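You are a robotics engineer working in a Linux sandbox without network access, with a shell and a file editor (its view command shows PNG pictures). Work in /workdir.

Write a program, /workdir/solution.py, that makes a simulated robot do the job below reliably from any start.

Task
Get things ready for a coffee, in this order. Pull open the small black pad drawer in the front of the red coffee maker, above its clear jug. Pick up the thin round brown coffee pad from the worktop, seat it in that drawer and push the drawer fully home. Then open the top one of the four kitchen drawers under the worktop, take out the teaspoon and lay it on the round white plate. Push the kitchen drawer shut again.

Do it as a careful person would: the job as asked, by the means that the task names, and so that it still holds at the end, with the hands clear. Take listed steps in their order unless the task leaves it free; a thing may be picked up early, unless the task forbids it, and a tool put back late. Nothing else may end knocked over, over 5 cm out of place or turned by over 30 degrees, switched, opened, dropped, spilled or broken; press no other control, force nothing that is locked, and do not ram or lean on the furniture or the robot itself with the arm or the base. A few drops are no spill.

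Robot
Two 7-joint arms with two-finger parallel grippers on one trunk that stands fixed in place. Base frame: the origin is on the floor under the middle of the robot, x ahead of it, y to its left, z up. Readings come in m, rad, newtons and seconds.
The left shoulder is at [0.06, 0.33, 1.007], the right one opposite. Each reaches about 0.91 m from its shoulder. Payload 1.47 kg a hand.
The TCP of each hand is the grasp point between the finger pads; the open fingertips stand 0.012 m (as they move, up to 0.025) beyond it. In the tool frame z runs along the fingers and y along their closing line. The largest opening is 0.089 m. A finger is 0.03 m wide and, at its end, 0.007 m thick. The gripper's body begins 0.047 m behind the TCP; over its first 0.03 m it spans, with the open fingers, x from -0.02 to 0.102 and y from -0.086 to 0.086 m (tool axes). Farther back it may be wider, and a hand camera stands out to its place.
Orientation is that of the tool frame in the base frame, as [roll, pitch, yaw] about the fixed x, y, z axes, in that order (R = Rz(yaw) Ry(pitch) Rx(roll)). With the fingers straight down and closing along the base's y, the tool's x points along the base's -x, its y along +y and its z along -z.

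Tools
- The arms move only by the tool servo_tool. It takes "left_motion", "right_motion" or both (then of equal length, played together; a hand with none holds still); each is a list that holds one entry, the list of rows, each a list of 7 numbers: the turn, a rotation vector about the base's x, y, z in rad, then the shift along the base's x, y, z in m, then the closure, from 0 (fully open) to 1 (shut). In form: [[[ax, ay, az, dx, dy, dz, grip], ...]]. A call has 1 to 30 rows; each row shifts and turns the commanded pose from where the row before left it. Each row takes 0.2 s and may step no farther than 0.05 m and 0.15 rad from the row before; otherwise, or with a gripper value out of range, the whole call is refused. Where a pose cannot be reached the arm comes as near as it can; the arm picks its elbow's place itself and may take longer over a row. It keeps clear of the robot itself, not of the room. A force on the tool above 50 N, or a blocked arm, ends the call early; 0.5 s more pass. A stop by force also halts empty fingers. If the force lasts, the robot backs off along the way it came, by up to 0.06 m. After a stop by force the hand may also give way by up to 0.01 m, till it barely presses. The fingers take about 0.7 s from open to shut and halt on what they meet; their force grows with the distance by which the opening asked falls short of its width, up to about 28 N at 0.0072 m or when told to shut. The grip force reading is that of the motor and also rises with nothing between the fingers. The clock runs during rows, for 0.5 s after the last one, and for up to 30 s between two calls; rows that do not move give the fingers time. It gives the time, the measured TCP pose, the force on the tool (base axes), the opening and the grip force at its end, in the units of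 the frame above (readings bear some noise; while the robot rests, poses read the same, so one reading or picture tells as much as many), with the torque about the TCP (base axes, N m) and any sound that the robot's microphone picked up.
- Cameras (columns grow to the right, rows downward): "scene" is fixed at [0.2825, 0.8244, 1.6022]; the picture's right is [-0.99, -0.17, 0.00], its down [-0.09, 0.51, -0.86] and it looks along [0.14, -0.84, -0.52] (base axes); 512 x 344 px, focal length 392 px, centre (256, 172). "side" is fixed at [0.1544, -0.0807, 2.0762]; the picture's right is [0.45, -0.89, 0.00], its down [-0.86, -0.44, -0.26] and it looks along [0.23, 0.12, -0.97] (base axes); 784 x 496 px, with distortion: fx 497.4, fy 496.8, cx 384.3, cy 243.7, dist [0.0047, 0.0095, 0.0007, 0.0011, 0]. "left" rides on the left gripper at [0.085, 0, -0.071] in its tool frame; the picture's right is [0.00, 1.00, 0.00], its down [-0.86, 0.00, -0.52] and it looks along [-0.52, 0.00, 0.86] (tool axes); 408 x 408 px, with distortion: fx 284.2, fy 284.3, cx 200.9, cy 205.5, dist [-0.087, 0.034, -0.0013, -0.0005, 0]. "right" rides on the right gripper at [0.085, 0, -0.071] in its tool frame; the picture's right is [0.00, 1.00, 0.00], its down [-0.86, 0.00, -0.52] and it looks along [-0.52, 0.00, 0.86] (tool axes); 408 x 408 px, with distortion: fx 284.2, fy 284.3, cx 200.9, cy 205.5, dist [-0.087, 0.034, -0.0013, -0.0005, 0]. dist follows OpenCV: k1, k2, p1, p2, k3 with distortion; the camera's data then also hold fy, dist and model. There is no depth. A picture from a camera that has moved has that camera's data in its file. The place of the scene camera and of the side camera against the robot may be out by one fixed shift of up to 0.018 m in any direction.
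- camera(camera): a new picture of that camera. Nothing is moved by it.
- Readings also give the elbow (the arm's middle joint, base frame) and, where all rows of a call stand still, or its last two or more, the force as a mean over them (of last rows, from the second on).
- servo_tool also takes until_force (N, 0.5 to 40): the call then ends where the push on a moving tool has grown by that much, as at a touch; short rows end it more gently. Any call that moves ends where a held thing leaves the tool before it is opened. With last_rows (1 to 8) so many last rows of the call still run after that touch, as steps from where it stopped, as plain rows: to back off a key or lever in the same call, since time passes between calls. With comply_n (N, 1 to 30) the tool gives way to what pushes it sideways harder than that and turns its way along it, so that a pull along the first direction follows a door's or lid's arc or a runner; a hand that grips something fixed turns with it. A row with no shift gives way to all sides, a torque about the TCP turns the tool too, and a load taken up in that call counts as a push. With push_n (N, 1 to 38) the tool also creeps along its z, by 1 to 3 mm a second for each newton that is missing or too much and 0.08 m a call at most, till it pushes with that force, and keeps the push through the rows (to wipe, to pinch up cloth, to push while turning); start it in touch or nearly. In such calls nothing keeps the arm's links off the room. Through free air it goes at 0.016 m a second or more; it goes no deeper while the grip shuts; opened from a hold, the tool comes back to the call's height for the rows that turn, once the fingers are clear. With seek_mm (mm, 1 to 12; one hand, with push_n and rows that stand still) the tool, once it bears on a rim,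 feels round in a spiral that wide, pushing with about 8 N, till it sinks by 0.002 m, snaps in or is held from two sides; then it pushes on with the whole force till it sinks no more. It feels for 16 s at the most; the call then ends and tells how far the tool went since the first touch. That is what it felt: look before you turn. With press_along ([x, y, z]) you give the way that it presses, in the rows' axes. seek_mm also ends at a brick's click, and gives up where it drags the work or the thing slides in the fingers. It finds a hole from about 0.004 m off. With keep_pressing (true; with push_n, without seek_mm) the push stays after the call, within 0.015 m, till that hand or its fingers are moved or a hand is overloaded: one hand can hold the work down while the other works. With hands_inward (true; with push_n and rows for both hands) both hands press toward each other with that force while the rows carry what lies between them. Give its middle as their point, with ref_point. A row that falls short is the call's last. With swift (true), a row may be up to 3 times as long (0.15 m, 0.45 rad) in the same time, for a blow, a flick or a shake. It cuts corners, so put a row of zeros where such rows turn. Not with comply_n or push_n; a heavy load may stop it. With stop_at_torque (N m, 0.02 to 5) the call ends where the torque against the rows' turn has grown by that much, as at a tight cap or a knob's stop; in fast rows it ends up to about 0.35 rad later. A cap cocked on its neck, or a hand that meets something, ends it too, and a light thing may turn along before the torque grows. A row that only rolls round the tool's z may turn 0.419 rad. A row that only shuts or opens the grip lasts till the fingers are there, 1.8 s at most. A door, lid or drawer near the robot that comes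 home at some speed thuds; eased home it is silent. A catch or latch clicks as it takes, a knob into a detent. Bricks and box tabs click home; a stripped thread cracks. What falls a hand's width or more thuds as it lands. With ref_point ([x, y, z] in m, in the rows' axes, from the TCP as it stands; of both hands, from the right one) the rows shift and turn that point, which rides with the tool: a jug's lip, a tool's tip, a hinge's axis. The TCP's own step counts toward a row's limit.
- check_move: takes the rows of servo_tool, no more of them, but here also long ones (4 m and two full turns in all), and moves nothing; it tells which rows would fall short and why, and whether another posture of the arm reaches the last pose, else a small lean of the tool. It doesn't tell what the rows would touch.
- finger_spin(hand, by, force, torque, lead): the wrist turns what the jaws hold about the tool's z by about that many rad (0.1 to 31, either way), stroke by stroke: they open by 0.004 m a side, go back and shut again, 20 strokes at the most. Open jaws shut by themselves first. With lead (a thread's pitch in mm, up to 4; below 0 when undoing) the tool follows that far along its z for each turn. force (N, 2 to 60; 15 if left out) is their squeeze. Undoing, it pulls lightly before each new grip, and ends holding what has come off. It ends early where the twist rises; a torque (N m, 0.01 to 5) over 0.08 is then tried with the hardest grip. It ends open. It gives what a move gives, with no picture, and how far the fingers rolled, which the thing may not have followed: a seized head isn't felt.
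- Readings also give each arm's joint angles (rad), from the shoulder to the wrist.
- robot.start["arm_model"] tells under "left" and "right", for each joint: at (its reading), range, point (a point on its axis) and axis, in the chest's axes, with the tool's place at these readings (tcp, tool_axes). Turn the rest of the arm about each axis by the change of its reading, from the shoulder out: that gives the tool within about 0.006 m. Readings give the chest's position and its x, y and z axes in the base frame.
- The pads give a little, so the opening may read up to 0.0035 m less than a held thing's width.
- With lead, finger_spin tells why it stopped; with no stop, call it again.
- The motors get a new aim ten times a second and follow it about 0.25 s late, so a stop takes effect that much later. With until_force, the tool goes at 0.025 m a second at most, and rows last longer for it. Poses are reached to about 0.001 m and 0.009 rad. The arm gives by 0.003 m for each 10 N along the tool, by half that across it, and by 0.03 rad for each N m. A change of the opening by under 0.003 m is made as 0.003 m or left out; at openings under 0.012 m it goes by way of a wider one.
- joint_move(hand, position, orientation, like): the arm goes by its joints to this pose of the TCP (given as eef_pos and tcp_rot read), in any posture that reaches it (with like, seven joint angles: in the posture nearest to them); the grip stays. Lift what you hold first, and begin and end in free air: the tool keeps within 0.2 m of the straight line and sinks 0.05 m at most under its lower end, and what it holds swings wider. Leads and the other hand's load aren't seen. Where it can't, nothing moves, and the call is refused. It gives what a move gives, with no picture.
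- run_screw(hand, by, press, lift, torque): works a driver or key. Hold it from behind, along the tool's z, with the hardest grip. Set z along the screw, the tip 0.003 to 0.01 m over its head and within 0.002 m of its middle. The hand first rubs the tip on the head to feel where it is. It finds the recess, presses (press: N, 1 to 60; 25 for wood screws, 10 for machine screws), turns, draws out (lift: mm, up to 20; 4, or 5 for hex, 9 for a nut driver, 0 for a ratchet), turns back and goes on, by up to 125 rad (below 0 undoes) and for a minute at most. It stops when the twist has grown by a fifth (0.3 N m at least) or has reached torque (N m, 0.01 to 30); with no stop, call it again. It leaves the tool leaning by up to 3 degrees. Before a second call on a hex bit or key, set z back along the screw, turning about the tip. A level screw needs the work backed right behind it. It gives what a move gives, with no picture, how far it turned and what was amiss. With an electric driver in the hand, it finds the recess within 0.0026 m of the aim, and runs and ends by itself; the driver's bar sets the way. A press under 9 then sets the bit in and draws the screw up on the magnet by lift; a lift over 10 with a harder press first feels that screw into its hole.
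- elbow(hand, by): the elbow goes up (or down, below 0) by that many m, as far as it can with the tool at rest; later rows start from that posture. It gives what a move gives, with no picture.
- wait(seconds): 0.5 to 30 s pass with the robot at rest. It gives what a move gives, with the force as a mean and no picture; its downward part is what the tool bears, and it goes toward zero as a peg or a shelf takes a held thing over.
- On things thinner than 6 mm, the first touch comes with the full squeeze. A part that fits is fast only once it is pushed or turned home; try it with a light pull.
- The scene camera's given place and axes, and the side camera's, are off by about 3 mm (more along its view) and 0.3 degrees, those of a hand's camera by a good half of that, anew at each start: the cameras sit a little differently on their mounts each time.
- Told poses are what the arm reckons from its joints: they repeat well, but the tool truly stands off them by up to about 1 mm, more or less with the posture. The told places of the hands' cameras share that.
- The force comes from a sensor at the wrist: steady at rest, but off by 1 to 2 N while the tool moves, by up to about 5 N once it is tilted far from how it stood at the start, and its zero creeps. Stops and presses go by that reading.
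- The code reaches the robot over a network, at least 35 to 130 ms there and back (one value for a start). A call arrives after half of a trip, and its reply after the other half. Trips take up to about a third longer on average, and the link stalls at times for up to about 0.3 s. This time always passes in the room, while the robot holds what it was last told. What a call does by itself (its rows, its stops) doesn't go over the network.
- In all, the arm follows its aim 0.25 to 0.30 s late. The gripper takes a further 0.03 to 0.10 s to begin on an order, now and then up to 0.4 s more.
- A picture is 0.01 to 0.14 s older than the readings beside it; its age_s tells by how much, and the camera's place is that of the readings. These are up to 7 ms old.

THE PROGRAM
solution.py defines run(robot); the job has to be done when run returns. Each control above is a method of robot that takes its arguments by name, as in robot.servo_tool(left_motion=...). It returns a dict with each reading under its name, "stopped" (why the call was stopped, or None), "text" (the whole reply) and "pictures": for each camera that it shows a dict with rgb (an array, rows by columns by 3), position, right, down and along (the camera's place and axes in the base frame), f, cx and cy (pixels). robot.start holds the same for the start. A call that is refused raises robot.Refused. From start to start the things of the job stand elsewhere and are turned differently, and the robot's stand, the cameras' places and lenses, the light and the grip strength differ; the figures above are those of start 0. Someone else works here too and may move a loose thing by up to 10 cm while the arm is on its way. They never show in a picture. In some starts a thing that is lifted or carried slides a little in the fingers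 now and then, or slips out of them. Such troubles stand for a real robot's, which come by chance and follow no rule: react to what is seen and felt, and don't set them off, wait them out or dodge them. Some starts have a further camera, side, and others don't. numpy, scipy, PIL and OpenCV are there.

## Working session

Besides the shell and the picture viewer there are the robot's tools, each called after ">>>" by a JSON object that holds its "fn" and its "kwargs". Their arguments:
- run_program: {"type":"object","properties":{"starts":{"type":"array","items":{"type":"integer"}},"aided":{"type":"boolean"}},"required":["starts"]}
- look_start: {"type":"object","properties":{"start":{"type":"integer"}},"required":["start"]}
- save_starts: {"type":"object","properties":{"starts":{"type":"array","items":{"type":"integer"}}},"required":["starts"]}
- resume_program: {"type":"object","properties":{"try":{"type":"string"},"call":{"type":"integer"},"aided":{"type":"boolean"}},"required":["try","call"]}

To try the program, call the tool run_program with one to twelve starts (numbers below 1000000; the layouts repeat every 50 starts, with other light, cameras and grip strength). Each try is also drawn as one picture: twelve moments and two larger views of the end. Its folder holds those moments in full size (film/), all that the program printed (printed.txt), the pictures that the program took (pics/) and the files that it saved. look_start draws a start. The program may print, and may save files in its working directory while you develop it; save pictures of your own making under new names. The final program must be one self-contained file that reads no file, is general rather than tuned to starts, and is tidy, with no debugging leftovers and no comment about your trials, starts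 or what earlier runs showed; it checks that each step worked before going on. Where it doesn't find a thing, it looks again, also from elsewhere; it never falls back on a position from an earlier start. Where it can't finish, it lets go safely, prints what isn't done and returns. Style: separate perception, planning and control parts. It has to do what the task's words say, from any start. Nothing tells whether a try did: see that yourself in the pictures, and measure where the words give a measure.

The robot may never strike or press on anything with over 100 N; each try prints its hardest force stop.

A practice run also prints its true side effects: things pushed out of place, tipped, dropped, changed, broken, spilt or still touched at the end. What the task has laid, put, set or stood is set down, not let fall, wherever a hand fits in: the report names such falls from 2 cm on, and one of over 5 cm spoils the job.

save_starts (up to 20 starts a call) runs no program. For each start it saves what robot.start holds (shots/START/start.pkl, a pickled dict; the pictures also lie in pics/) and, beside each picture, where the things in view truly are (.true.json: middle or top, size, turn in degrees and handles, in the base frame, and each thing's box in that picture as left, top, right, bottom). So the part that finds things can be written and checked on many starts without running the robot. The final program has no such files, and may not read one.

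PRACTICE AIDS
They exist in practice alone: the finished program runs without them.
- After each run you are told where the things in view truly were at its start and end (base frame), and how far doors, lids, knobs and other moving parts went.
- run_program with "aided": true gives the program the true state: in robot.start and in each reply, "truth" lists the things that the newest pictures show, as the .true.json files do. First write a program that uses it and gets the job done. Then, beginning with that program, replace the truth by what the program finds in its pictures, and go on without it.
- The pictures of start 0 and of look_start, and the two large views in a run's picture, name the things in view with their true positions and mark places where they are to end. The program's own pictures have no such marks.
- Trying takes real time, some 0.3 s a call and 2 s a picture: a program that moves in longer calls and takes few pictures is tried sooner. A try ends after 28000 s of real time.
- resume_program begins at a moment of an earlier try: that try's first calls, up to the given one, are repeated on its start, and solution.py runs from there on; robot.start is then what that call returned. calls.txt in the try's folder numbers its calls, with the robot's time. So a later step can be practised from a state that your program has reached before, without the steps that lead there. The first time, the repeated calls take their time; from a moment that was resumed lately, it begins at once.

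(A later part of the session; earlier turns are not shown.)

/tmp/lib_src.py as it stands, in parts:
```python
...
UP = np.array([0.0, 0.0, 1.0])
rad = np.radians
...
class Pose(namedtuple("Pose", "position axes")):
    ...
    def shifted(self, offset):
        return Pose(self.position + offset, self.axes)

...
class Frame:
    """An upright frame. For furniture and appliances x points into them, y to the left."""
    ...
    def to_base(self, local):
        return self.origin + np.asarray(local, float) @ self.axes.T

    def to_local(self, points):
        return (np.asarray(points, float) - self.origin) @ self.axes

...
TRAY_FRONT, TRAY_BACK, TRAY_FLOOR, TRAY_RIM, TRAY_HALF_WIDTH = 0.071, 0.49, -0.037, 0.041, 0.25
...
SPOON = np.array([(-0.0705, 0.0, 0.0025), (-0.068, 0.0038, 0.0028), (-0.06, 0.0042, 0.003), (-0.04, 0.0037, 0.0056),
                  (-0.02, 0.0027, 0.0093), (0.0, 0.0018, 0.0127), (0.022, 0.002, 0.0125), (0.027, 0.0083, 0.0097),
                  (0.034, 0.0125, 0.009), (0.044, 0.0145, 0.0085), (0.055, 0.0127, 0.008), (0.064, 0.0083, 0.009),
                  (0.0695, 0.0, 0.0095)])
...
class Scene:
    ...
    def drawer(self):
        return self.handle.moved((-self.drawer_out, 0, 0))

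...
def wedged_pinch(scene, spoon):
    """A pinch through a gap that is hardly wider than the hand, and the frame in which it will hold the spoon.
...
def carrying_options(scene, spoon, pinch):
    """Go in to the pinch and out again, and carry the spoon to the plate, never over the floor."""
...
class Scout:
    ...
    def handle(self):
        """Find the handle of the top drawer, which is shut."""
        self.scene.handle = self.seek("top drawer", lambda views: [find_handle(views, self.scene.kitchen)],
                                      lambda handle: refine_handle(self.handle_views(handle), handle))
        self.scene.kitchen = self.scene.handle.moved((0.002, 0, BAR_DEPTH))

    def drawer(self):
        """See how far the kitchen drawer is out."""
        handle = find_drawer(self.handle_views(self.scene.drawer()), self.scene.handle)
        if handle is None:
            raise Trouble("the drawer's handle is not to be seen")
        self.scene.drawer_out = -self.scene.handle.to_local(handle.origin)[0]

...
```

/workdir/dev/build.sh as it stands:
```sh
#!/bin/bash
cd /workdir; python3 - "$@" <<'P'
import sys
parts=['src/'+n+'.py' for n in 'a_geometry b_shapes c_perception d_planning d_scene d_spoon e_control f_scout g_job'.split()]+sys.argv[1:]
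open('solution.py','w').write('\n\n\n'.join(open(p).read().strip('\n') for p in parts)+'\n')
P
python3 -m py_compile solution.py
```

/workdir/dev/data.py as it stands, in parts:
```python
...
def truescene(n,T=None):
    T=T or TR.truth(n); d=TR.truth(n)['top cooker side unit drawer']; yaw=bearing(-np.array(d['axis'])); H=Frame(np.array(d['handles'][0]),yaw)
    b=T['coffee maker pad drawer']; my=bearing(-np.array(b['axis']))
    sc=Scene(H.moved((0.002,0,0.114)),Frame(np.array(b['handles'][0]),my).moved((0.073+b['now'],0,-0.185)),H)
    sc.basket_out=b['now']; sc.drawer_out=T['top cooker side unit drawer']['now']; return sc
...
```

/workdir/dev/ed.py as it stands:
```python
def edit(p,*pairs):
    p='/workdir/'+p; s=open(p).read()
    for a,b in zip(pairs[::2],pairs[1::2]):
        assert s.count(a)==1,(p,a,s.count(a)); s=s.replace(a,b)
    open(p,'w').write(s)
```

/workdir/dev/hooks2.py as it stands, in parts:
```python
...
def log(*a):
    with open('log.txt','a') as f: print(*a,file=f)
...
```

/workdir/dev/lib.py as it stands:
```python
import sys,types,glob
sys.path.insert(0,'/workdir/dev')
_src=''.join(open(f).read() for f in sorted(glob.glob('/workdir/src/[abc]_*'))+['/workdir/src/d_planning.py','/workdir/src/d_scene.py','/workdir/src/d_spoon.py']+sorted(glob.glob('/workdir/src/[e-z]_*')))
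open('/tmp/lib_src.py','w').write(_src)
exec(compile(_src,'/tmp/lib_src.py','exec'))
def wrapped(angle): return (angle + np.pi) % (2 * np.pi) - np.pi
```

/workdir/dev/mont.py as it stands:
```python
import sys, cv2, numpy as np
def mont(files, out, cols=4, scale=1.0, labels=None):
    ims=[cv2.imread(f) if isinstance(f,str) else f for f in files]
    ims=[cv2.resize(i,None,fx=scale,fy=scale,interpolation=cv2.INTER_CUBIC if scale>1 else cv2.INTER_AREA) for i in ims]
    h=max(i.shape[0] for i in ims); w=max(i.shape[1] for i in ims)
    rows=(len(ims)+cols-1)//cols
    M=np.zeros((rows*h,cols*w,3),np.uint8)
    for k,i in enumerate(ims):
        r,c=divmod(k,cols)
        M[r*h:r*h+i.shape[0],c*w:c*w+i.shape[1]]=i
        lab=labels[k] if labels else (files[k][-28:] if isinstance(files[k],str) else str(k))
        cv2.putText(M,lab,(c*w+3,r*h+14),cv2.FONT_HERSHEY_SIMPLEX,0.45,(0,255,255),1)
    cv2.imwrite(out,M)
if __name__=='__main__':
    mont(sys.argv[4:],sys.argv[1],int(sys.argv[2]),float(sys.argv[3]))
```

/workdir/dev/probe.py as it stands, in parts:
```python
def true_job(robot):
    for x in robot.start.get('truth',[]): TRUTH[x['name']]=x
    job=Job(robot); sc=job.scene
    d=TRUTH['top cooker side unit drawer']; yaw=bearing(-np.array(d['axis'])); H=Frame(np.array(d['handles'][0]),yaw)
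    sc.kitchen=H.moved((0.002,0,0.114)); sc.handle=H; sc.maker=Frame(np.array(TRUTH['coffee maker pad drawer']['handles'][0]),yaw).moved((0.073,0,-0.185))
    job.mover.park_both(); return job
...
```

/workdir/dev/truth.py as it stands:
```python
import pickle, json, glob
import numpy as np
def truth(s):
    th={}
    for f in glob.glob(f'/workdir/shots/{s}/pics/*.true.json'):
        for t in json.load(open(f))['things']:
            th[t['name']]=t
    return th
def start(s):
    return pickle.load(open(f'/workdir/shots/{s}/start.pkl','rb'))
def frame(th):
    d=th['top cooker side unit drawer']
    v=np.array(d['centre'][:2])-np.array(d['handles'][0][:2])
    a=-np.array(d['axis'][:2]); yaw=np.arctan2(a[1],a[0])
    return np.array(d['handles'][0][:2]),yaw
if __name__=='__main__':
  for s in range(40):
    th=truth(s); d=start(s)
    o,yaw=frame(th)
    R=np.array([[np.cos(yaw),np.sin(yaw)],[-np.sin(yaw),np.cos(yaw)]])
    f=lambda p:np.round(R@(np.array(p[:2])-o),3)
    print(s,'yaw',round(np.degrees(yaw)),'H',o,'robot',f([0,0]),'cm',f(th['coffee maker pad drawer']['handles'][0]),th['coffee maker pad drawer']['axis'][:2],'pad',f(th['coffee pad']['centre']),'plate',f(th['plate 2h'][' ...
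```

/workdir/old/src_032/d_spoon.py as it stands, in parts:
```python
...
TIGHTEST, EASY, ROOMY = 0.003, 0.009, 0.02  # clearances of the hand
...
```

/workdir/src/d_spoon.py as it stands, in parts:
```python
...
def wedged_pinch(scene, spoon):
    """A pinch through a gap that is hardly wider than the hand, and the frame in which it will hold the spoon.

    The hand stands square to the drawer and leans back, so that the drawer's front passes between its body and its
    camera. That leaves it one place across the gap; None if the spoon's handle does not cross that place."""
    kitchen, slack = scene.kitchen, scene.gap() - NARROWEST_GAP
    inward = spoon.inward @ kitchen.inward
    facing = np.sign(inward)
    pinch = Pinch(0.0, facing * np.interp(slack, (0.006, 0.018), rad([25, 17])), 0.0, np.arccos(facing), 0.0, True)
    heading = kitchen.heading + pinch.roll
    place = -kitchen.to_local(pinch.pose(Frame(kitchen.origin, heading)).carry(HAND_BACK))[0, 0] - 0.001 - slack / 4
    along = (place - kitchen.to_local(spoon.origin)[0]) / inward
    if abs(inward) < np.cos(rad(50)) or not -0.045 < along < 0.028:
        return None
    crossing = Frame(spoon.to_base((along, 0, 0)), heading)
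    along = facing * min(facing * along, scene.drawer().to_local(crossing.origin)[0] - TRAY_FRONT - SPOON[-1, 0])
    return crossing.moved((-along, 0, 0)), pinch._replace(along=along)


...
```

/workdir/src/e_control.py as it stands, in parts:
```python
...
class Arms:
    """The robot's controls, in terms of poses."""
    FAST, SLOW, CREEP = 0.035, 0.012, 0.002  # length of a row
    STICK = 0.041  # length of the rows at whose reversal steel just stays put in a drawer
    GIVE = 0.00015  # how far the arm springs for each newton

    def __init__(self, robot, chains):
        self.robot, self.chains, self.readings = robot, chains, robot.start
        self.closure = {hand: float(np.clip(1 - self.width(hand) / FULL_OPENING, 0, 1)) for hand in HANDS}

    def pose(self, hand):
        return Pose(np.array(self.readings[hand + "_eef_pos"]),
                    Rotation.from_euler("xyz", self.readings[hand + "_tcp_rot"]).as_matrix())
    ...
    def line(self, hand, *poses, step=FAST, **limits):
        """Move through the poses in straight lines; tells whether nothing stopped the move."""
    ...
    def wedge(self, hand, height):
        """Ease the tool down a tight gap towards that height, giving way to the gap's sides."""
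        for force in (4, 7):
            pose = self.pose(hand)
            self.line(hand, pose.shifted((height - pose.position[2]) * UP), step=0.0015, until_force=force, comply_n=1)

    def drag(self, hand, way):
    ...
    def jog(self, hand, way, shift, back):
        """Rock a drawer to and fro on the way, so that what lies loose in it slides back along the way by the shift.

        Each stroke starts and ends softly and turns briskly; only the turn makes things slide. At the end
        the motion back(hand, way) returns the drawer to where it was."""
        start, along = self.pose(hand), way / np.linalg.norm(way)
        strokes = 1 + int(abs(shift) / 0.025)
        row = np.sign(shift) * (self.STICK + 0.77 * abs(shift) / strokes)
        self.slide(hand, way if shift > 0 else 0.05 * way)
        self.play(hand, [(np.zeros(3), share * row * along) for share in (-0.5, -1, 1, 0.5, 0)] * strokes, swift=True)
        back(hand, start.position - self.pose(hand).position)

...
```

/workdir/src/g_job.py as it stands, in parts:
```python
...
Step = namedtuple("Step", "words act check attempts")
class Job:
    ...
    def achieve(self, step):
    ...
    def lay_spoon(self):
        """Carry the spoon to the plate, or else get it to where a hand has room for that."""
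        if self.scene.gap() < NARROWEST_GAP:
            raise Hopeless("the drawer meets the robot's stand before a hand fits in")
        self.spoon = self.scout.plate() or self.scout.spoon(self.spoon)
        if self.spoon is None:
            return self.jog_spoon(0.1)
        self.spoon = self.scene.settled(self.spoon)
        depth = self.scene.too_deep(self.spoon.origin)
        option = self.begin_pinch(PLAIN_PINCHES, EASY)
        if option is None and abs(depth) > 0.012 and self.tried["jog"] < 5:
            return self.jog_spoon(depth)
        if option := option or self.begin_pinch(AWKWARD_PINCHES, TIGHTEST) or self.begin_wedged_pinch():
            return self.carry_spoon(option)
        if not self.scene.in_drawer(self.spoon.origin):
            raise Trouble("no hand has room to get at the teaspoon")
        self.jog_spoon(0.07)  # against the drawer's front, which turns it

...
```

```bash
cd /workdir; grep -E "JOG|SPOON|WEDGE|  !|HANDLE" runs/059_start32/log.txt | head -40; echo; grep -E "JOG|SPOON|WEDGE|  !|HANDLE" runs/059_start35/log.txt | head -40; grep -B8 -m3 JOG runs/059_start32/log.txt; cat dev/probe.py; cat dev/p3.py; cat dev/resume.py
```

```text
  HANDLE err [1, 0, -1] -0.2 out 0 true 0 room 126
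  JOG 100 out 141
  SPOON err None spoon [144, 98, -28] yaw -1 tilt 0 out 141
  JOG 100 out 142
  SPOON err None spoon [111, 98, -28] yaw -1 tilt 0 out 142
  JOG 100 out 142
  SPOON err ([-4, 0, -9], 176) spoon [58, 98, -28] yaw -2 tilt 0 out 142
  SPOON err ([1, 0, -9], 1) spoon [58, 98, -28] yaw -2 tilt 0 out 142
  JOG 71 out 142
  SPOON err ([4, -1, -9], 1) spoon [12, 98, -28] yaw -2 tilt 0 out 142
  JOG 27 out 142
  SPOON err ([5, 0, -9], 1) spoon [7, 97, -28] yaw -2 tilt 0 out 142
  WEDGE tip [-21.4  98.1  10.2] stub [ -1.3  98.  -15.1] gap 83
  SPOON err ([5, -2, -9], 1) spoon [7, 98, -28] yaw -2 tilt 0 out 142
  WEDGE tip [-21.8  96.4  10.5] stub [ -1.5  96.  -14.9] gap 83
  SPOON err ([6, -1, -9], 1) spoon [7, 98, -28] yaw -2 tilt 0 out 142
  WEDGE tip [-21.3  97.1  10.3] stub [ -1.4  96.6 -15. ] gap 83
  SPOON err ([5, -2, -9], 0) spoon [7, 98, -28] yaw -2 tilt 0 out 142
  WEDGE tip [-21.1  97.1  10.1] stub [ -1.4  97.2 -15.2] gap 83
  SPOON err ([5, -1, -9], -1) spoon [7, 97, -28] yaw -2 tilt 0 out 142
  WEDGE tip [-20.7  98.7  10.6] stub [ -1.3  98.2 -14.6] gap 83
  SPOON err ([5, -2, -9], 0) spoon [7, 98, -28] yaw -2 tilt 0 out 142
  WEDGE tip [-21.1  97.8  10.5] stub [ -1.4  97.4 -14.8] gap 83
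  SPOON err ([8, -2, -9], -1) spoon [7, 98, -28] yaw -2 tilt 0 out 142
  WEDGE tip [-21.8  98.8  10.3] stub [ -1.3  98.3 -15.1] gap 83
  SPOON err ([6, -2, -9], 0) spoon [7, 98, -28] yaw -2 tilt 0 out 142
  WEDGE tip [-21.4  98.   10.5] stub [ -1.4  97.1 -14.8] gap 83
  SPOON err ([10, -2, -9], -1) spoon [7, 98, -28] yaw -2 tilt 0 out 142
  WEDGE tip [-20.7  97.4  10.2] stub [ -1.3  97.3 -15. ] gap 83
  SPOON err ([6, 0, -9], 1) spoon [7, 98, -28] yaw -2 tilt 0 out 142
  WEDGE tip [-20.4  99.6  10.4] stub [ -1.3  99.2 -14.8] gap 83
  HANDLE err [1, 0, -1] -0.2 out 0 true 0 room 126

  HANDLE err [1, 0, 0] 0.2 out 0 true 0 room 128
  SPOON err ([0, -1, -8], 1) spoon [0, 136, -29] yaw 141 tilt 0 out 142
  WEDGE tip [-20.4 150.3   8.1] stub [ -0.4 149.1 -17.3] gap 83
  SPOON err ([1, 1, -8], -1) spoon [3, 135, -29] yaw 133 tilt 0 out 142
  JOG 13 out 142
  SPOON err ([3, -1, -8], -3) spoon [-2, 135, -29] yaw 133 tilt 18 out 142
  WEDGE tip [-21.  153.5   8.3] stub [ -0.4 152.  -17.1] gap 83
  SPOON err ([0, 0, -8], 0) spoon [10, 153, -29] yaw 132 tilt 13 out 142
  JOG 21 out 142
  SPOON err ([2, -1, -8], -3) spoon [1, 155, -29] yaw 134 tilt 18 out 142
  WEDGE tip [-21.  178.4   8.2] stub [ -0.8 177.2 -17.2] gap 83
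  HANDLE err [0, 0, 0] 0.2 out 1 true 0 room 128
     slide r t 227.5 p [337, -134, 796] F [-1.8, 3.4, -0.4] w 0.04 
     set_width r t 228.8 p [337, -135, 797] F [-1.7, 2.9, 2.6] w 0.0111 
     clamp r t 229.7 p [337, -135, 797] F [-2.0, 2.5, 4.7] w 0.0111 
     slide r t 233.2 p [404, -201, 797] F [-2.0, 3.5, 2.8] w 0.0111 
     jog r t 238.9 p [404, -204, 797] F [-3.2, 1.7, 4.7] w 0.0111 
     slide r t 241.9 p [346, -146, 797] F [-4.7, -2.2, 4.7] w 0.0111 
     feel r t 247.0 p [336, -136, 797] F [-7.6, 0.2, 5.3] w 0.0111 FELT
     set_width r t 249.3 p [337, -137, 797] F [-2.0, 3.3, -0.5] w 0.0396 
  JOG 100 out 141
--
     slide r t 299.1 p [337, -135, 796] F [-1.8, 3.5, -0.7] w 0.0396 
     set_width r t 300.4 p [337, -135, 797] F [-1.9, 2.5, 3.1] w 0.0111 
     clamp r t 301.2 p [337, -135, 797] F [-2.0, 2.5, 3.0] w 0.0111 
     slide r t 304.7 p [404, -202, 798] F [-3.6, 2.8, 3.1] w 0.0111 
     jog r t 310.4 p [405, -205, 797] F [-4.0, 0.9, 3.5] w 0.0111 
     slide r t 313.6 p [345, -145, 797] F [-6.4, -1.7, 4.1] w 0.0111 
     feel r t 318.4 p [336, -136, 797] F [-5.9, 1.3, 0.7] w 0.0111 FELT
     set_width r t 320.4 p [336, -136, 797] F [-1.9, 3.3, -0.7] w 0.0396 
  JOG 100 out 142
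--
     slide r t 373.4 p [336, -134, 796] F [-1.7, 3.3, -0.8] w 0.0392 
     set_width r t 374.7 p [338, -135, 798] F [-1.7, 2.2, 3.6] w 0.0111 
     clamp r t 375.6 p [338, -135, 798] F [-1.7, 2.2, 3.6] w 0.0111 
     slide r t 379.1 p [404, -202, 797] F [-2.8, 4.0, 2.7] w 0.0111 
     jog r t 384.8 p [405, -205, 797] F [-2.9, 0.4, 4.0] w 0.0111 
     slide r t 388.0 p [346, -146, 797] F [-6.9, -3.7, 4.2] w 0.0111 
     feel r t 393.3 p [336, -136, 797] F [-2.1, 2.9, -1.5] w 0.0111 FELT
     set_width r t 394.5 p [335, -135, 797] F [-1.8, 3.0, -0.7] w 0.0396 
  JOG 100 out 142
def true_job(robot):
    for x in robot.start.get('truth',[]): TRUTH[x['name']]=x
    job=Job(robot); sc=job.scene
    d=TRUTH['top cooker side unit drawer']; yaw=bearing(-np.array(d['axis'])); H=Frame(np.array(d['handles'][0]),yaw)
    sc.kitchen=H.moved((0.002,0,0.114)); sc.handle=H; sc.maker=Frame(np.array(TRUTH['coffee maker pad drawer']['handles'][0]),yaw).moved((0.073,0,-0.185))
    job.mover.park_both(); return job
def touch(A,h,frame,way,force=2.0):
    f0=A.force(h); t0=np.array(A.readings[h+'_wrist_torque'])
    felt=A.feel(h,frame.axes@np.array(way,float),force,step=0.001)
    f=A.force(h)-f0; t=np.array(A.readings[h+'_wrist_torque'])-t0; P=A.pose(h)
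    r=np.cross(f,t)/max(f@f,1e-6)
    return felt,frame.to_local(P.position),f@frame.axes,r@P.axes
def now(robot,*cams):
    for c in cams or ('scene',):
        for x in robot.camera(camera=c)['truth']: TRUTH[x['name']]=x
    return TRUTH['top cooker side unit drawer']['now']
STUB=np.array((-0.0565,0,-0.081))
def low_tip(A,h,H):
    P=A.pose(h); w=A.width(h); c=P.carry(np.array([(x,0,finger_reach(w)) for x in (0.0155,-0.0155)])); c=H.to_local(c); c=c[c[:,2].argmin()]
    return np.round(1000*(c-(0,0,TRAY_FLOOR)),1)
def run(robot):
    job=true_job(robot); sc=job.scene; A=job.arms; M=job.mover; K=sc.kitchen; H=sc.handle
    job.open_drawer(); print('out',sc.drawer_out,now(robot)); sc.drawer_out=now(robot)
    for i in range(2): job.jog_spoon(0.09)
    sc.drawer_out=now(robot); print('after jogs',sc.drawer_out)
    job.slide_drawer(handle_options,sc.drawer_out+0.006,A.slide_to_touch); sc.drawer_out=now(robot); print('pulled',sc.drawer_out)
    job.scout.look(H,(0,0.1,TRAY_FLOOR),(-0.06,0.1,0.3)); print(spoon_text(sc))
    y=0.0
    def at(lean,x,z): 
        ax=tool_axes(H.heading,rad(lean)); return Pose(H.to_base((0.002+x,y,z))-ax@STUB,ax)
    def tip(lean,x,z): return tips_at(H.to_base((x,y,z)),tool_axes(H.heading,rad(lean)),0.016)
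    o=M.begin([Option(h,[tip(25,-0.035,0.19),at(25,0,0.1)],0.016) for h in HANDS],sc.fixtures()[2:3]); h=o.hand; print(h,'calls so far; t',A.readings['t'])
    for lean in (20,25,30,35):
        A.go(h,tip(lean,-0.035,0.19))
        ok=A.line(h,tip(lean,-0.035,0.06),at(lean,-0.007,0.145),at(lean,-0.002,0.118),step=0.005,until_force=3)
        print('lean',lean,ok,'stub',np.round(1000*H.to_local(A.pose(h).carry(STUB[None]))[0],1),'tip',low_tip(A,h,H))
        if ok:
          for force in (3,3,6):
            f0=A.force(h)
            A.line(h,A.pose(h).shifted(-0.02*UP),step=0.001,until_force=force,comply_n=1)
            print('   F',force,np.round((A.force(h)-f0)@H.axes,1),'stub',np.round(1000*H.to_local(A.pose(h).carry(STUB[None]))[0],1),'tip',low_tip(A,h,H),'lean',round(np.degrees(np.arccos(-A.pose(h).axes[2,2])),1),now(robot),A.readings['stopped'] and A.readings['stopped'][:60])
          A.line(h,at(lean,-0.002,0.118),step=0.002,until_force=20)
        A.line(h,at(lean,-0.007,0.145),tip(lean,-0.035,0.06),tip(lean,-0.035,0.19),step=0.005,until_force=10)
def resumed(robot):
    """A Job at the moment of resuming, with the true scene."""
    import os; sys.path.insert(0,'/workdir/dev'); import truth as TR
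    n=int(os.getcwd().split('start')[1].split('_')[0]); now=dict(robot.start); st=TR.start(n); T0[0]=time.process_time()
    TRUTH.clear(); TRUTH.update(TR.truth(n)); d=TRUTH['top cooker side unit drawer']; yaw=bearing(-np.array(d['axis'])); H=Frame(np.array(d['handles'][0]),yaw)
    robot.start=st; job=Job(robot); job.arms.readings=now; sc=job.scene
    job.arms.closure={h:float(np.clip(1-job.arms.width(h)/FULL_OPENING,0,1)) for h in HANDS}
    sc.kitchen=H.moved((0.002,0,0.114)); sc.handle=H; sc.maker=Frame(np.array(TRUTH['coffee maker pad drawer']['handles'][0]),yaw).moved((0.073,0,-0.185))
    for c in ('scene',)+HANDS: job.arms.view(c)
    sc.drawer_out=TRUTH['top cooker side unit drawer']['now']; sc.basket_out=TRUTH['coffee maker pad drawer']['now']
    return job
```

```bash
cd /workdir; cat dev/data.py | head -40; dev/build.sh; cd dev; time python3 slot2.py
```

```text
import sys,glob,time; sys.path.insert(0,'/workdir/dev')
import numpy as np; np.set_printoptions(linewidth=200,suppress=True)
from lib import *
import truth as TR, pk
from mont import mont
def mkview(p,rd,cam):
    if cam in HANDS: v=View(p,Pose(np.array(rd[cam+'_eef_pos']),Rotation.from_euler('xyz',rd[cam+'_tcp_rot']).as_matrix()),rd[cam+'_width'])
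    else: v=View(p)
    v.rgb=p['rgb']; v.cam=cam; v.rd=rd; return v
def startviews(n):
    st=TR.start(n); return {c:mkview(p,st,c) for c,p in st['pictures'].items()}
def loadv(f):
    p,T,rd=pk.load(f); v=mkview(p,rd,p['camera']); v.T=T; v.f=f; v.saw=p['seen']; v.n=int(f.split('start')[1].split('/')[0]); return v
def files(tag,runs='0[01][0-9]'):
    return sorted(f for f in glob.glob(f'/workdir/runs/{runs}_start*/*_{tag}.pkl') if int(f.split('runs/')[1][:3])>=9)
def truescene(n,T=None):
    T=T or TR.truth(n); d=TR.truth(n)['top cooker side unit drawer']; yaw=bearing(-np.array(d['axis'])); H=Frame(np.array(d['handles'][0]),yaw)
    b=T['coffee maker pad drawer']; my=bearing(-np.array(b['axis']))
    sc=Scene(H.moved((0.002,0,0.114)),Frame(np.array(b['handles'][0]),my).moved((0.073+b['now'],0,-0.185)),H)
    sc.basket_out=b['now']; sc.drawer_out=T['top cooker side unit drawer']['now']; return sc
def bgr(v): return v.rgb[:,:,::-1].copy()
def dots(im,v,pts,col=(0,255,0)):
    for u in v.project(np.asarray(pts,float).reshape(-1,3)):
        if abs(u).max()<2000: cv2.circle(im,(int(round(u[0])),int(round(u[1]))),0,col,-1)
    return im
def grey(a,lo,hi): return cv2.cvtColor(np.clip((a-lo)/(hi-lo)*255,0,255).astype(np.uint8),cv2.COLOR_GRAY2BGR)
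def picview(f):
    import json
    p=json.load(open(f[:-4]+'.json')); p['rgb']=cv2.imread(f)[:,:,::-1].copy(); cam=f.split('_')[-1][:-4]
    if cam in HANDS:
        ax=np.column_stack([p['right'],p['down'],p['along']]); m=np.column_stack([[0,1,0],[-0.857,0,-0.515],[-0.515,0,0.857]])
        R=ax@m.T; v=View(p,Pose(np.array(p['position'])-R@[0.085,0,-0.071],R),0.089)
    else: v=View(p)
    v.rgb=p['rgb']; v.cam=cam; v.f=f; return v
def pics(run): return sorted(glob.glob(f'/workdir/runs/{run}/pics/*.png'),key=lambda f:int(f.split('/')[-1].split('_')[0]))
32 0.141 [-0.016  0.436  0.     0.     0.     1.   ] 0
35 0.141 [ 0.021 -0.436  0.     3.142  0.     1.   ] 26
    [-17. 150.  -8.] 25 stub [ -2.  150.3 -24.9] free -7.5 -7.5
    [-17. 150.  27.] 25 stub [ -2.  150.3  10.1] free 4.4 4.4
    [ -7. 150.  41.] 35 stub [ -9.2 150.3  25.7] free 11.6 11.6
    [-17. 150.  55.] 35 stub [-19.2 150.3  39.9] free 12.5 12.5
    [-22. 150.  69.] 25 stub [ -7.  150.3  52.6] free 6.7 6.7
    [-27. 150.  83.] 15 stub [  4.6 150.3  62.3] free 10.6 9.1
    [-27. 150.  98.] 5 stub [ 20.3 150.3  69.2] free 11.5 10.2
    [-52. 150. 112.] -5 stub [  9.4 150.3  73.5] free 21.2 21.2
    [-62. 150. 126.] -15 stub [ 11.6 150.3  75.5] free 32.5 32.5
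    [-72. 150. 140.] -15 stub [  1.6 150.3  89.7] free 43.2 43.2
    [-77. 150. 154.] -15 stub [ -3.4 150.3 103.8] free 55.5 55.5
    [-77. 150. 168.] -15 stub [ -3.4 150.3 118. ] free 69.5 64.7
    [-77. 150. 182.] -15 stub [ -3.4 150.3 132.1] free 83.5 68.2
35 0.155 [-0.018  0.297  0.     0.     0.     1.   ] 26
    [ -34. -176.   -9.] 17 stub [  -5.5 -176.5  -29.1] free 3.4 -0.0
    [ -34. -176.   26.] 17 stub [  -5.5 -176.5    5.9] free 7.5 7.5
    [ -24. -176.   40.] 27 stub [ -12.3 -176.5   24. ] free 14.1 14.1
    [ -24. -176.   54.] 27 stub [ -12.3 -176.5   38.1] free 15.5 15.5
    [ -24. -176.   68.] 17 stub [   4.5 -176.5   48.5] free 9.8 9.8
    [ -29. -176.   83.] 7 stub [  15.4 -176.5   56. ] free 13.1 13.1
    [ -49. -176.   97.] -3 stub [   9.8 -176.5   60.8] free 26.1 26.1
    [ -64. -176.  111.] -13 stub [   7.4 -176.5   63.3] free 22.1 22.1
    [ -79. -176.  125.] -13 stub [  -7.6 -176.5   77.4] free 31.1 31.1
    [ -84. -176.  139.] -13 stub [ -12.6 -176.5   91.6] free 43.9 43.9
    [ -84. -176.  154.] -13 stub [ -12.6 -176.5  105.8] free 57.1 57.1
    [ -84. -176.  168.] -13 stub [ -12.6 -176.5  120. ] free 70.8 70.8
    [ -84. -176.  182.] -13 stub [ -12.6 -176.5  134.2] free 84.5 74.3
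real	0m1.159s
user	0m1.132s
sys	0m0.122s
```

```bash
cd /workdir/dev; cat > slot3.py <<'E'
from data import *
import lib
for n,out,yaw in ((32,0.142,-2),(32,0.139,-2),(32,0.142,178),(32,0.139,178),(32,0.148,-2),(32,0.155,-2),(32,0.155,178)):
  row=[]
  for x in np.arange(-0.020,0.025,0.003):
    sc=truescene(n); sc.drawer_out=out; sc.plate=np.array(TR.truth(n)['plate 2h']['top'])
    spoon=Frame(sc.handle.to_base((x,0.1,TRAY_FLOOR)),sc.handle.heading+rad(yaw))
    p=wedged_pinch(sc,spoon)
    row.append('None' if not p else '%d:%s'%(round(1000*p[1].along),'ok' if carrying_options(sc,*p) else 'NO'))
  print(out,yaw,*row)
E
python3 slot3.py
```

```text
0.142 -2 -14:NO -14:NO -14:NO -14:NO -14:NO -14:NO -14:NO -17:NO -20:ok -23:ok -26:ok -29:ok -32:ok -35:ok -38:ok
0.139 -2 -16:NO -16:NO -16:NO -16:NO -16:NO -16:NO -16:NO -16:NO -19:NO -22:ok -25:ok -28:ok -31:ok -34:ok -37:ok
0.142 178 14:NO 14:NO 14:NO 14:NO 14:NO 14:NO 14:NO 17:NO 20:ok 23:ok 26:ok None None None None
0.139 178 16:NO 16:NO 16:NO 16:NO 16:NO 16:NO 16:NO 16:NO 19:NO 22:ok 25:ok 28:ok None None None
0.148 -2 -16:ok -16:ok -16:ok -16:ok -16:ok -18:ok -21:ok -24:ok -27:ok -30:ok -33:ok -36:ok -39:ok -42:ok None
0.155 -2 -18:ok -18:ok -19:ok -22:ok -25:ok -28:ok -31:ok -34:ok -37:ok -40:ok -43:ok None None None None
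0.155 178 18:ok 18:ok 19:ok 22:ok 25:ok 28:ok None None None None None None None None None
```

```bash
cd /workdir; cat > /tmp/e.py <<'E'
import sys; sys.path.insert(0,'dev')
from ed import edit
edit('src/d_spoon.py',
'''    along = facing * min(facing * along, scene.drawer().to_local(crossing.origin)[0] - TRAY_FRONT - SPOON[-1, 0])
''','''    room = scene.drawer().to_local(crossing.origin)[0] - TRAY_FRONT - 2 * TIGHTEST
    along = facing * min(facing * along, room - SPOON[-1, 0])
''')
edit('src/e_control.py',
'''        strokes = 1 + int(abs(shift) / 0.025)
        row = np.sign(shift) * (self.STICK + 0.77 * abs(shift) / strokes)
''','''        strokes = max(1, round(abs(shift) / self.STROKE))
        row = np.sign(shift) * (self.STICK + 0.77 * min(abs(shift) / strokes, self.STROKE))
''',
'''    GIVE = 0.00015''','''    STROKE = 0.025  # the farthest that it slides at one reversal
    GIVE = 0.00015''',
'''        for force in (4, 7):
            pose = self.pose(hand)
            self.line(hand, pose.shifted((height - pose.position[2]) * UP), step=0.0015, until_force=force, comply_n=1)
''','''        for force in (4, 4, 7, 7):
            pose = self.pose(hand)
            self.line(hand, pose.shifted((height - pose.position[2]) * UP), step=0.001, until_force=force, comply_n=1)
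''')
edit('src/g_job.py','self.tried["jog"] < 5','self.tried["jog"] < 7')
E
python3 /tmp/e.py; dev/build.sh; (cd dev; python3 slot3.py)
cat > dev/p4.py <<'E'
def run(robot):
    T0[0]=time.process_time(); job=true_job(robot); job.scene.handle=None
    for s in (Step("open", job.open_drawer, job.drawer_is_open, 4), Step("lay", job.lay_spoon, job.spoon_is_on_plate, 12)):
        print(s.words, job.achieve(s))
    log('END')
E
dev/build.sh dev/hooks2.py dev/probe.py dev/p4.py
```

```text
0.142 -2 -20:ok -20:ok -20:ok -20:ok -20:ok -20:ok -20:ok -20:ok -20:ok -23:ok -26:ok -29:ok -32:ok -35:ok -38:ok
0.139 -2 -22:ok -22:ok -22:ok -22:ok -22:ok -22:ok -22:ok -22:ok -22:ok -22:ok -25:ok -28:ok -31:ok -34:ok -37:ok
0.142 178 20:ok 20:ok 20:ok 20:ok 20:ok 20:ok 20:ok 20:ok 20:ok 23:ok 26:ok None None None None
0.139 178 22:ok 22:ok 22:ok 22:ok 22:ok 22:ok 22:ok 22:ok 22:ok 22:ok 25:ok 28:ok None None None
0.148 -2 -22:ok -22:ok -22:ok -22:ok -22:ok -22:ok -22:ok -24:ok -27:ok -30:ok -33:ok -36:ok -39:ok -42:ok None
0.155 -2 -24:ok -24:ok -24:ok -24:ok -25:ok -28:ok -31:ok -34:ok -37:ok -40:ok -43:ok None None None None
0.155 178 24:ok 24:ok 24:ok 24:ok 25:ok 28:ok None None None None None None None None None
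```

>>> {"fn": "run_program", "kwargs": {"starts": [32,35], "aided": true}}

```text
start 32: the program ran to its end; ended at 796 s after 380 calls; force stops 0; side effects: none; picture: runs/060_start32/film.png
truly, at the start (base frame, m): coffee maker pad drawer middle [0.505, -0.575, 1.09], slid to -0.0 (shut 0.0, open 0.115); coffee pad middle [0.482, -0.36, 0.915], turned -49.0 degrees; top cooker side unit drawer middle [0.614, -0.411, 0.778], slid to 0.0 (shut 0.0, open 0.475); plate 2h top [0.269, -0.58, 0.915], turned -45.0 degrees; plate middle [0.269, -0.58, 0.921], turned -45.0 degrees; coffee maker switch middle [0.379, -0.647, 0.943], turned to -10.0 degrees (shut -10.0, open 10.0); egg boiler lid middle [0.198, -0.933, 1.023], turned -135.0 degrees; egg boiler switch middle [0.13, -0.854, 0.943], turned to -10.0 degrees (shut -10.0, open 10.0); coffee maker tank middle [0.458, -0.723, 1.01], turned -135.0 degrees
truly, at the end (base frame, m): coffee maker pad drawer middle [0.505, -0.575, 1.09], slid to -0.0 (shut 0.0, open 0.115); coffee pad middle [0.482, -0.36, 0.915], turned -49.0 degrees; top cooker side unit drawer middle [0.514, -0.312, 0.778], slid to 0.141 (shut 0.0, open 0.475); teaspoon middle [0.518, -0.158, 0.767], turned -58.0 degrees; plate 2h top [0.269, -0.58, 0.915], turned -45.0 degrees; coffee pad dish middle [0.566, -0.283, 0.922], turned -135.0 degrees; toaster browning dial middle [0.751, -0.227, 0.948], turned to 100.0 degrees (shut 0.0, open 250.0); toaster lever middle [0.849, -0.283, 1.036], slid to -0.0 (shut 0.0, open 0.076)
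truly, parts that move: coffee maker pad drawer slides from 0 (shut) to 115 (open) mm: -0 at the start, -0 to -0 on the way, -0 at the end; top cooker side unit drawer slides from 0 (shut) to 475 (open) mm: 0 at the start, 0 to 141.3 on the way, 141 at the end; coffee maker switch turns from -10 (shut) to 10 (open) degrees: -10 at the start, -10 to -10 on the way, -10 at the end; egg boiler switch turns from -10 (shut) to 10 (open) degrees: -10 at the start, -10 to -10 on the way, -10 at the end; toaster browning dial turns from 0 (shut) to 250 (open) degrees: 100 at the start, 100 to 100 on the way, 100 at the end; toaster cancel button slides from 0 (shut) to 2 (open) mm: -0 at the start, -0 to -0 on the way, -0 at the end; toaster lever slides from 0 (shut) to 76 (open) mm: -0 at the start, -0 to -0 on the way, -0 at the end; second cooker side unit drawer slides from 0 (shut) to 475 (open) mm: 0 at the start, 0 to 0 on the way, 0 at the end
open True
Trying to lay: the fingers missed the teaspoon.
Trying to lay: the fingers missed the teaspoon.
Trying to lay: the fingers missed the teaspoon.
Trying to lay: the fingers missed the teaspoon.
Trying to lay: the fingers missed the teaspoon.
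lay False

start 35: the program ran to its end; ended at 720 s after 364 calls; force stops 0; side effects: teaspoon was dropped, not set down; teaspoon was let fall 7 cm into its place; picture: runs/060_start35/film.png
truly, at the start (base frame, m): coffee maker pad drawer middle [0.505, -0.504, 1.09], slid to -0.0 (shut 0.0, open 0.115); coffee pad middle [0.451, -0.291, 0.915], turned -68.0 degrees; top cooker side unit drawer middle [0.614, -0.341, 0.778], slid to 0.0 (shut 0.0, open 0.475); plate 2h top [0.292, -0.435, 0.915], turned 30.0 degrees; plate middle [0.292, -0.435, 0.921], turned 30.0 degrees; coffee jug middle [0.498, -0.497, 0.992], turned -135.0 degrees; coffee maker switch middle [0.379, -0.577, 0.943], turned to -10.0 degrees (shut -10.0, open 10.0); coffee maker middle [0.493, -0.574, 1.035], turned -135.0 degrees; coffee maker tank middle [0.458, -0.652, 1.01], turned -135.0 degrees
truly, at the end (base frame, m): coffee maker pad drawer middle [0.505, -0.504, 1.09], slid to -0.0 (shut 0.0, open 0.115); coffee pad middle [0.451, -0.291, 0.915], turned -68.0 degrees; top cooker side unit drawer middle [0.514, -0.241, 0.778], slid to 0.1409 (shut 0.0, open 0.475); teaspoon middle [0.511, -0.106, 0.768], turned 147.0 degrees; plate 2h top [0.292, -0.435, 0.915], turned 30.0 degrees; coffee pad dish middle [0.566, -0.212, 0.922], turned -135.0 degrees; toaster browning dial middle [0.751, -0.156, 0.948], turned to 100.0 degrees (shut 0.0, open 250.0); plate middle [0.292, -0.435, 0.921], turned 30.0 degrees; toaster lever middle [0.849, -0.212, 1.036], slid to -0.0 (shut 0.0, open 0.076)
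truly, parts that move: coffee maker pad drawer slides from 0 (shut) to 115 (open) mm: -0 at the start, -0 to -0 on the way, -0 at the end; top cooker side unit drawer slides from 0 (shut) to 475 (open) mm: 0 at the start, 0 to 141.3 on the way, 140.9 at the end; coffee maker switch turns from -10 (shut) to 10 (open) degrees: -10 at the start, -10 to -10 on the way, -10 at the end; egg boiler switch turns from -10 (shut) to 10 (open) degrees: -10 at the start, -10 to -10 on the way, -10 at the end; toaster browning dial turns from 0 (shut) to 250 (open) degrees: 100 at the start, 100 to 100 on the way, 100 at the end; toaster cancel button slides from 0 (shut) to 2 (open) mm: -0 at the start, -0 to -0 on the way, -0 at the end; toaster lever slides from 0 (shut) to 76 (open) mm: -0 at the start, -0 to -0 on the way, -0 at the end; second cooker side unit drawer slides from 0 (shut) to 475 (open) mm: 0 at the start, 0 to 0 on the way, 0 at the end
open True
Trying to lay: the fingers missed the teaspoon.
Trying to lay: the teaspoon did not come up.
Trying to lay: the fingers missed the teaspoon.
Trying to lay: the teaspoon did not come up.
lay False
```

```bash
cd /workdir; for s in 32 35; do grep -E "JOG|SPOON|WEDGE|  !|HANDLE|PLAN|left the" runs/060_start$s/log.txt | cut -c1-170; echo; done; grep -A12 "PLAN right Pinch" runs/060_start35/log.txt | cut -c1-150 | sed -n 14,60p
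```

```text
  HANDLE err [1, 1, -1] 0.0 out 0 true 0 room 128
  NOPLAN view 24
  JOG 100 out 141
  SPOON err ([-46, 40, -9], -95) spoon [119, 97, -28] yaw -1 tilt 0 out 141
  SPOON err None spoon [119, 97, -28] yaw -1 tilt 0 out 141
  NOPLAN view 24
  JOG 100 out 141
  SPOON err None spoon [58, 97, -28] yaw -2 tilt 0 out 141
  NOPLAN view 24
  JOG 100 out 142
  SPOON err ([4, 0, -9], 0) spoon [-3, 97, -28] yaw -2 tilt 0 out 142
  JOG 13 out 141
  SPOON err ([4, -1, -9], 1) spoon [-3, 97, -28] yaw -2 tilt 0 out 141
  JOG 12 out 141
  SPOON err ([5, -1, -9], 1) spoon [-3, 97, -28] yaw -2 tilt 0 out 141
  JOG 13 out 142
  SPOON err ([4, -1, -9], 0) spoon [-3, 97, -28] yaw -2 tilt 0 out 142
  JOG 12 out 142
  SPOON err ([3, -1, -9], -1) spoon [-3, 97, -28] yaw -2 tilt 0 out 142
  PLAN right Pinch [-0.02, 0.436, 0.0, 0.0, 0.0, 1.0] 5.43 free -7 cpu 127
  SPOON err ([6, -2, -9], 0) spoon [-3, 95, -28] yaw -2 tilt 18 out 142
  PLAN right Pinch [-0.02, 0.436, 0.0, 0.0, 0.0, 1.0] 5.43 free -7 cpu 135
  SPOON err ([6, -2, -9], 0) spoon [-2, 95, -28] yaw -1 tilt 18 out 142
  PLAN right Pinch [-0.02, 0.436, 0.0, 0.0, 0.0, 1.0] 5.43 free -7 cpu 144
  SPOON err ([6, -1, -9], -3) spoon [-2, 96, -28] yaw 2 tilt 13 out 142
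  PLAN right Pinch [-0.02, 0.436, 0.0, 0.0, 0.0, 1.0] 5.43 free -7 cpu 153
  SPOON err ([5, -1, -9], -1) spoon [-2, 99, -28] yaw -1 tilt 13 out 142
  PLAN right Pinch [-0.02, 0.436, 0.0, 0.0, 0.0, 1.0] 5.43 free -7 cpu 162

  HANDLE err [0, 0, 0] 0.0 out 0 true 0 room 126
  SPOON err ([2, 1, -8], 0) spoon [1, 137, -29] yaw 141 tilt 0 out 141
  PLAN right Pinch [0.021, -0.436, 0.0, 3.142, 0.0, 1.0] 6.21 free -7 cpu 22
     set_width r t 118.8 p [533, -48, 798] F [0.2, 0.1, 1.0] w 0.0 stopped in row 1 (right hand): the held thing left the tool; the commanded pose is now the measured one
  SPOON err ([3, -1, -8], -3) spoon [8, 141, -29] yaw 136 tilt 18 out 141
  JOG 17 out 143
  SPOON err ([-1, -1, -8], -3) spoon [-6, 140, -29] yaw 138 tilt 18 out 143
  PLAN right Pinch [0.02, -0.436, 0.0, 3.142, 0.0, 1.0] 5.81 free -7 cpu 41
     ascend r t 224.0 p [536, -50, 828] F [0.1, 0.3, 0.0] w 0.0 stopped in row 8 (right hand): the held thing left the tool; the commanded pose is now the measured one
  SPOON err ([-8, -2, -8], -3) spoon [0, 156, -29] yaw 165 tilt 13 out 143
  JOG 19 out 142
  SPOON err ([-14, 0, -8], -1) spoon [-3, 156, -29] yaw 165 tilt 13 out 142
  JOG 23 out 142
  SPOON err ([-11, -2, -8], -2) spoon [-3, 156, -29] yaw 165 tilt 13 out 142
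  JOG 20 out 143
  SPOON err ([-10, -2, -8], -2) spoon [-3, 156, -29] yaw 165 tilt 13 out 143
  JOG 20 out 143
  SPOON err ([-15, 0, -8], -1) spoon [-3, 156, -29] yaw 165 tilt 13 out 143
  JOG 23 out 142
  SPOON err ([-14, 0, -8], -1) spoon [-3, 156, -29] yaw 165 tilt 13 out 142
  JOG 22 out 143
  SPOON err ([-10, -2, -8], -2) spoon [-3, 156, -29] yaw 165 tilt 13 out 143
  PLAN right Pinch [0.024, -0.436, 0.0, 3.142, 0.0, 1.0] 5.9 free -7 cpu 103
  SPOON err ([-1, 0, -8], 1) spoon [29, 100, -29] yaw 167 tilt 13 out 143
  SPOON err ([0, 1, -8], -1) spoon [29, 100, -29] yaw 167 tilt 13 out 143
  JOG 70 out 142
  SPOON err ([-24, -1, -8], 1) spoon [-1, 99, -29] yaw 168 tilt 13 out 142
  SPOON err ([1, 1, -8], 2) spoon [-1, 99, -29] yaw 168 tilt 13 out 142
  PLAN right Pinch [0.02, -0.436, 0.0, 3.142, 0.0, 1.0] 5.96 free -7 cpu 129
     ascend r t 712.8 p [492, -76, 873] F [-0.1, 0.5, 0.2] w 0.0 stopped in row 21 (right hand): the held thing left the tool; the commanded pose is now the measured one

--
  PLAN right Pinch [0.02, -0.436, 0.0, 3.142, 0.0, 1.0] 5.81 free -7 cpu 41
     descend r t 209.8 p [534, -48, 825] F [0.2, 0.0, 0.0] w 0.026 
     wedge r t 216.5 p [534, -48, 797] F [0.1, 0.0, 0.4] w 0.026 FELT
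     wedge r t 218.0 p [535, -48, 796] F [0.8, 0.3, 0.0] w 0.026 FELT
     wedge r t 219.4 p [535, -48, 796] F [-0.1, -0.3, 0.4] w 0.026 FELT
     wedge r t 221.0 p [535, -47, 796] F [1.1, 0.3, -0.1] w 0.026 FELT
  (hook wedge AttributeError("'NoneType' object has no attribute 'scene'") )
     set_width r t 222.0 p [535, -47, 796] F [0.5, -0.7, 2.2] w 0.0048 
     ascend r t 224.0 p [536, -50, 828] F [0.1, 0.3, 0.0] w 0.0 stopped in row 8 (right hand): the held thing left the tool; the commanded pose is now
     set_width r t 225.0 p [536, -50, 829] F [0.1, 0.4, -0.3] w 0.026 
     ascend r t 234.5 p [494, -8, 977] F [0.4, 0.2, 0.0] w 0.026 
CHECK False
STEP lay 4 t 234.5
--
  PLAN right Pinch [0.024, -0.436, 0.0, 3.142, 0.0, 1.0] 5.9 free -7 cpu 103
     descend r t 554.9 p [540, -40, 824] F [-0.1, 0.4, 0.3] w 0.026 
     wedge r t 561.6 p [541, -40, 796] F [0.6, -0.3, 0.9] w 0.026 FELT
     wedge r t 562.9 p [541, -40, 796] F [0.6, 0.3, 0.0] w 0.026 FELT
     wedge r t 564.5 p [542, -40, 796] F [0.6, 0.8, -0.4] w 0.026 FELT
     wedge r t 565.9 p [542, -40, 796] F [0.6, 0.3, 0.1] w 0.026 FELT
  (hook wedge AttributeError("'NoneType' object has no attribute 'scene'") )
     set_width r t 566.9 p [542, -40, 796] F [1.2, 0.5, -0.4] w 0.0 
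     set_width r t 568.1 p [542, -40, 796] F [0.9, 0.5, -0.2] w 0.026 
     ascend r t 579.4 p [499, 3, 977] F [0.3, 0.3, 0.0] w 0.026 
CHECK False
STEP lay 11 t 579.4
     set_width r t 583.9 p [258, -402, 1118] F [0.2, 0.1, 0.1] w 0.0884 
--
  PLAN right Pinch [0.02, -0.436, 0.0, 3.142, 0.0, 1.0] 5.96 free -7 cpu 129
     descend r t 695.1 p [498, -83, 825] F [0.3, 0.6, 0.1] w 0.0256 
     wedge r t 702.7 p [498, -83, 796] F [0.9, 0.5, 0.2] w 0.0256 FELT
     wedge r t 703.9 p [498, -83, 796] F [0.9, 0.0, 0.5] w 0.0256 FELT
     wedge r t 705.3 p [498, -83, 796] F [0.6, -0.2, 0.3] w 0.0256 FELT
     wedge r t 706.7 p [499, -83, 796] F [1.3, 0.3, -0.1] w 0.0256 FELT
  (hook wedge AttributeError("'NoneType' object has no attribute 'scene'") )
     set_width r t 708.2 p [499, -83, 796] F [-0.2, 0.0, 2.8] w 0.0052 
     ascend r t 712.8 p [492, -76, 873] F [-0.1, 0.5, 0.2] w 0.0 stopped in row 21 (right hand): the held thing left the tool; the commanded pose is n
     set_width r t 713.8 p [492, -76, 873] F [-0.1, 0.3, -0.1] w 0.026 
     ascend r t 720.2 p [455, -40, 978] F [0.4, 0.1, 0.1] w 0.026 
CHECK False
END
```

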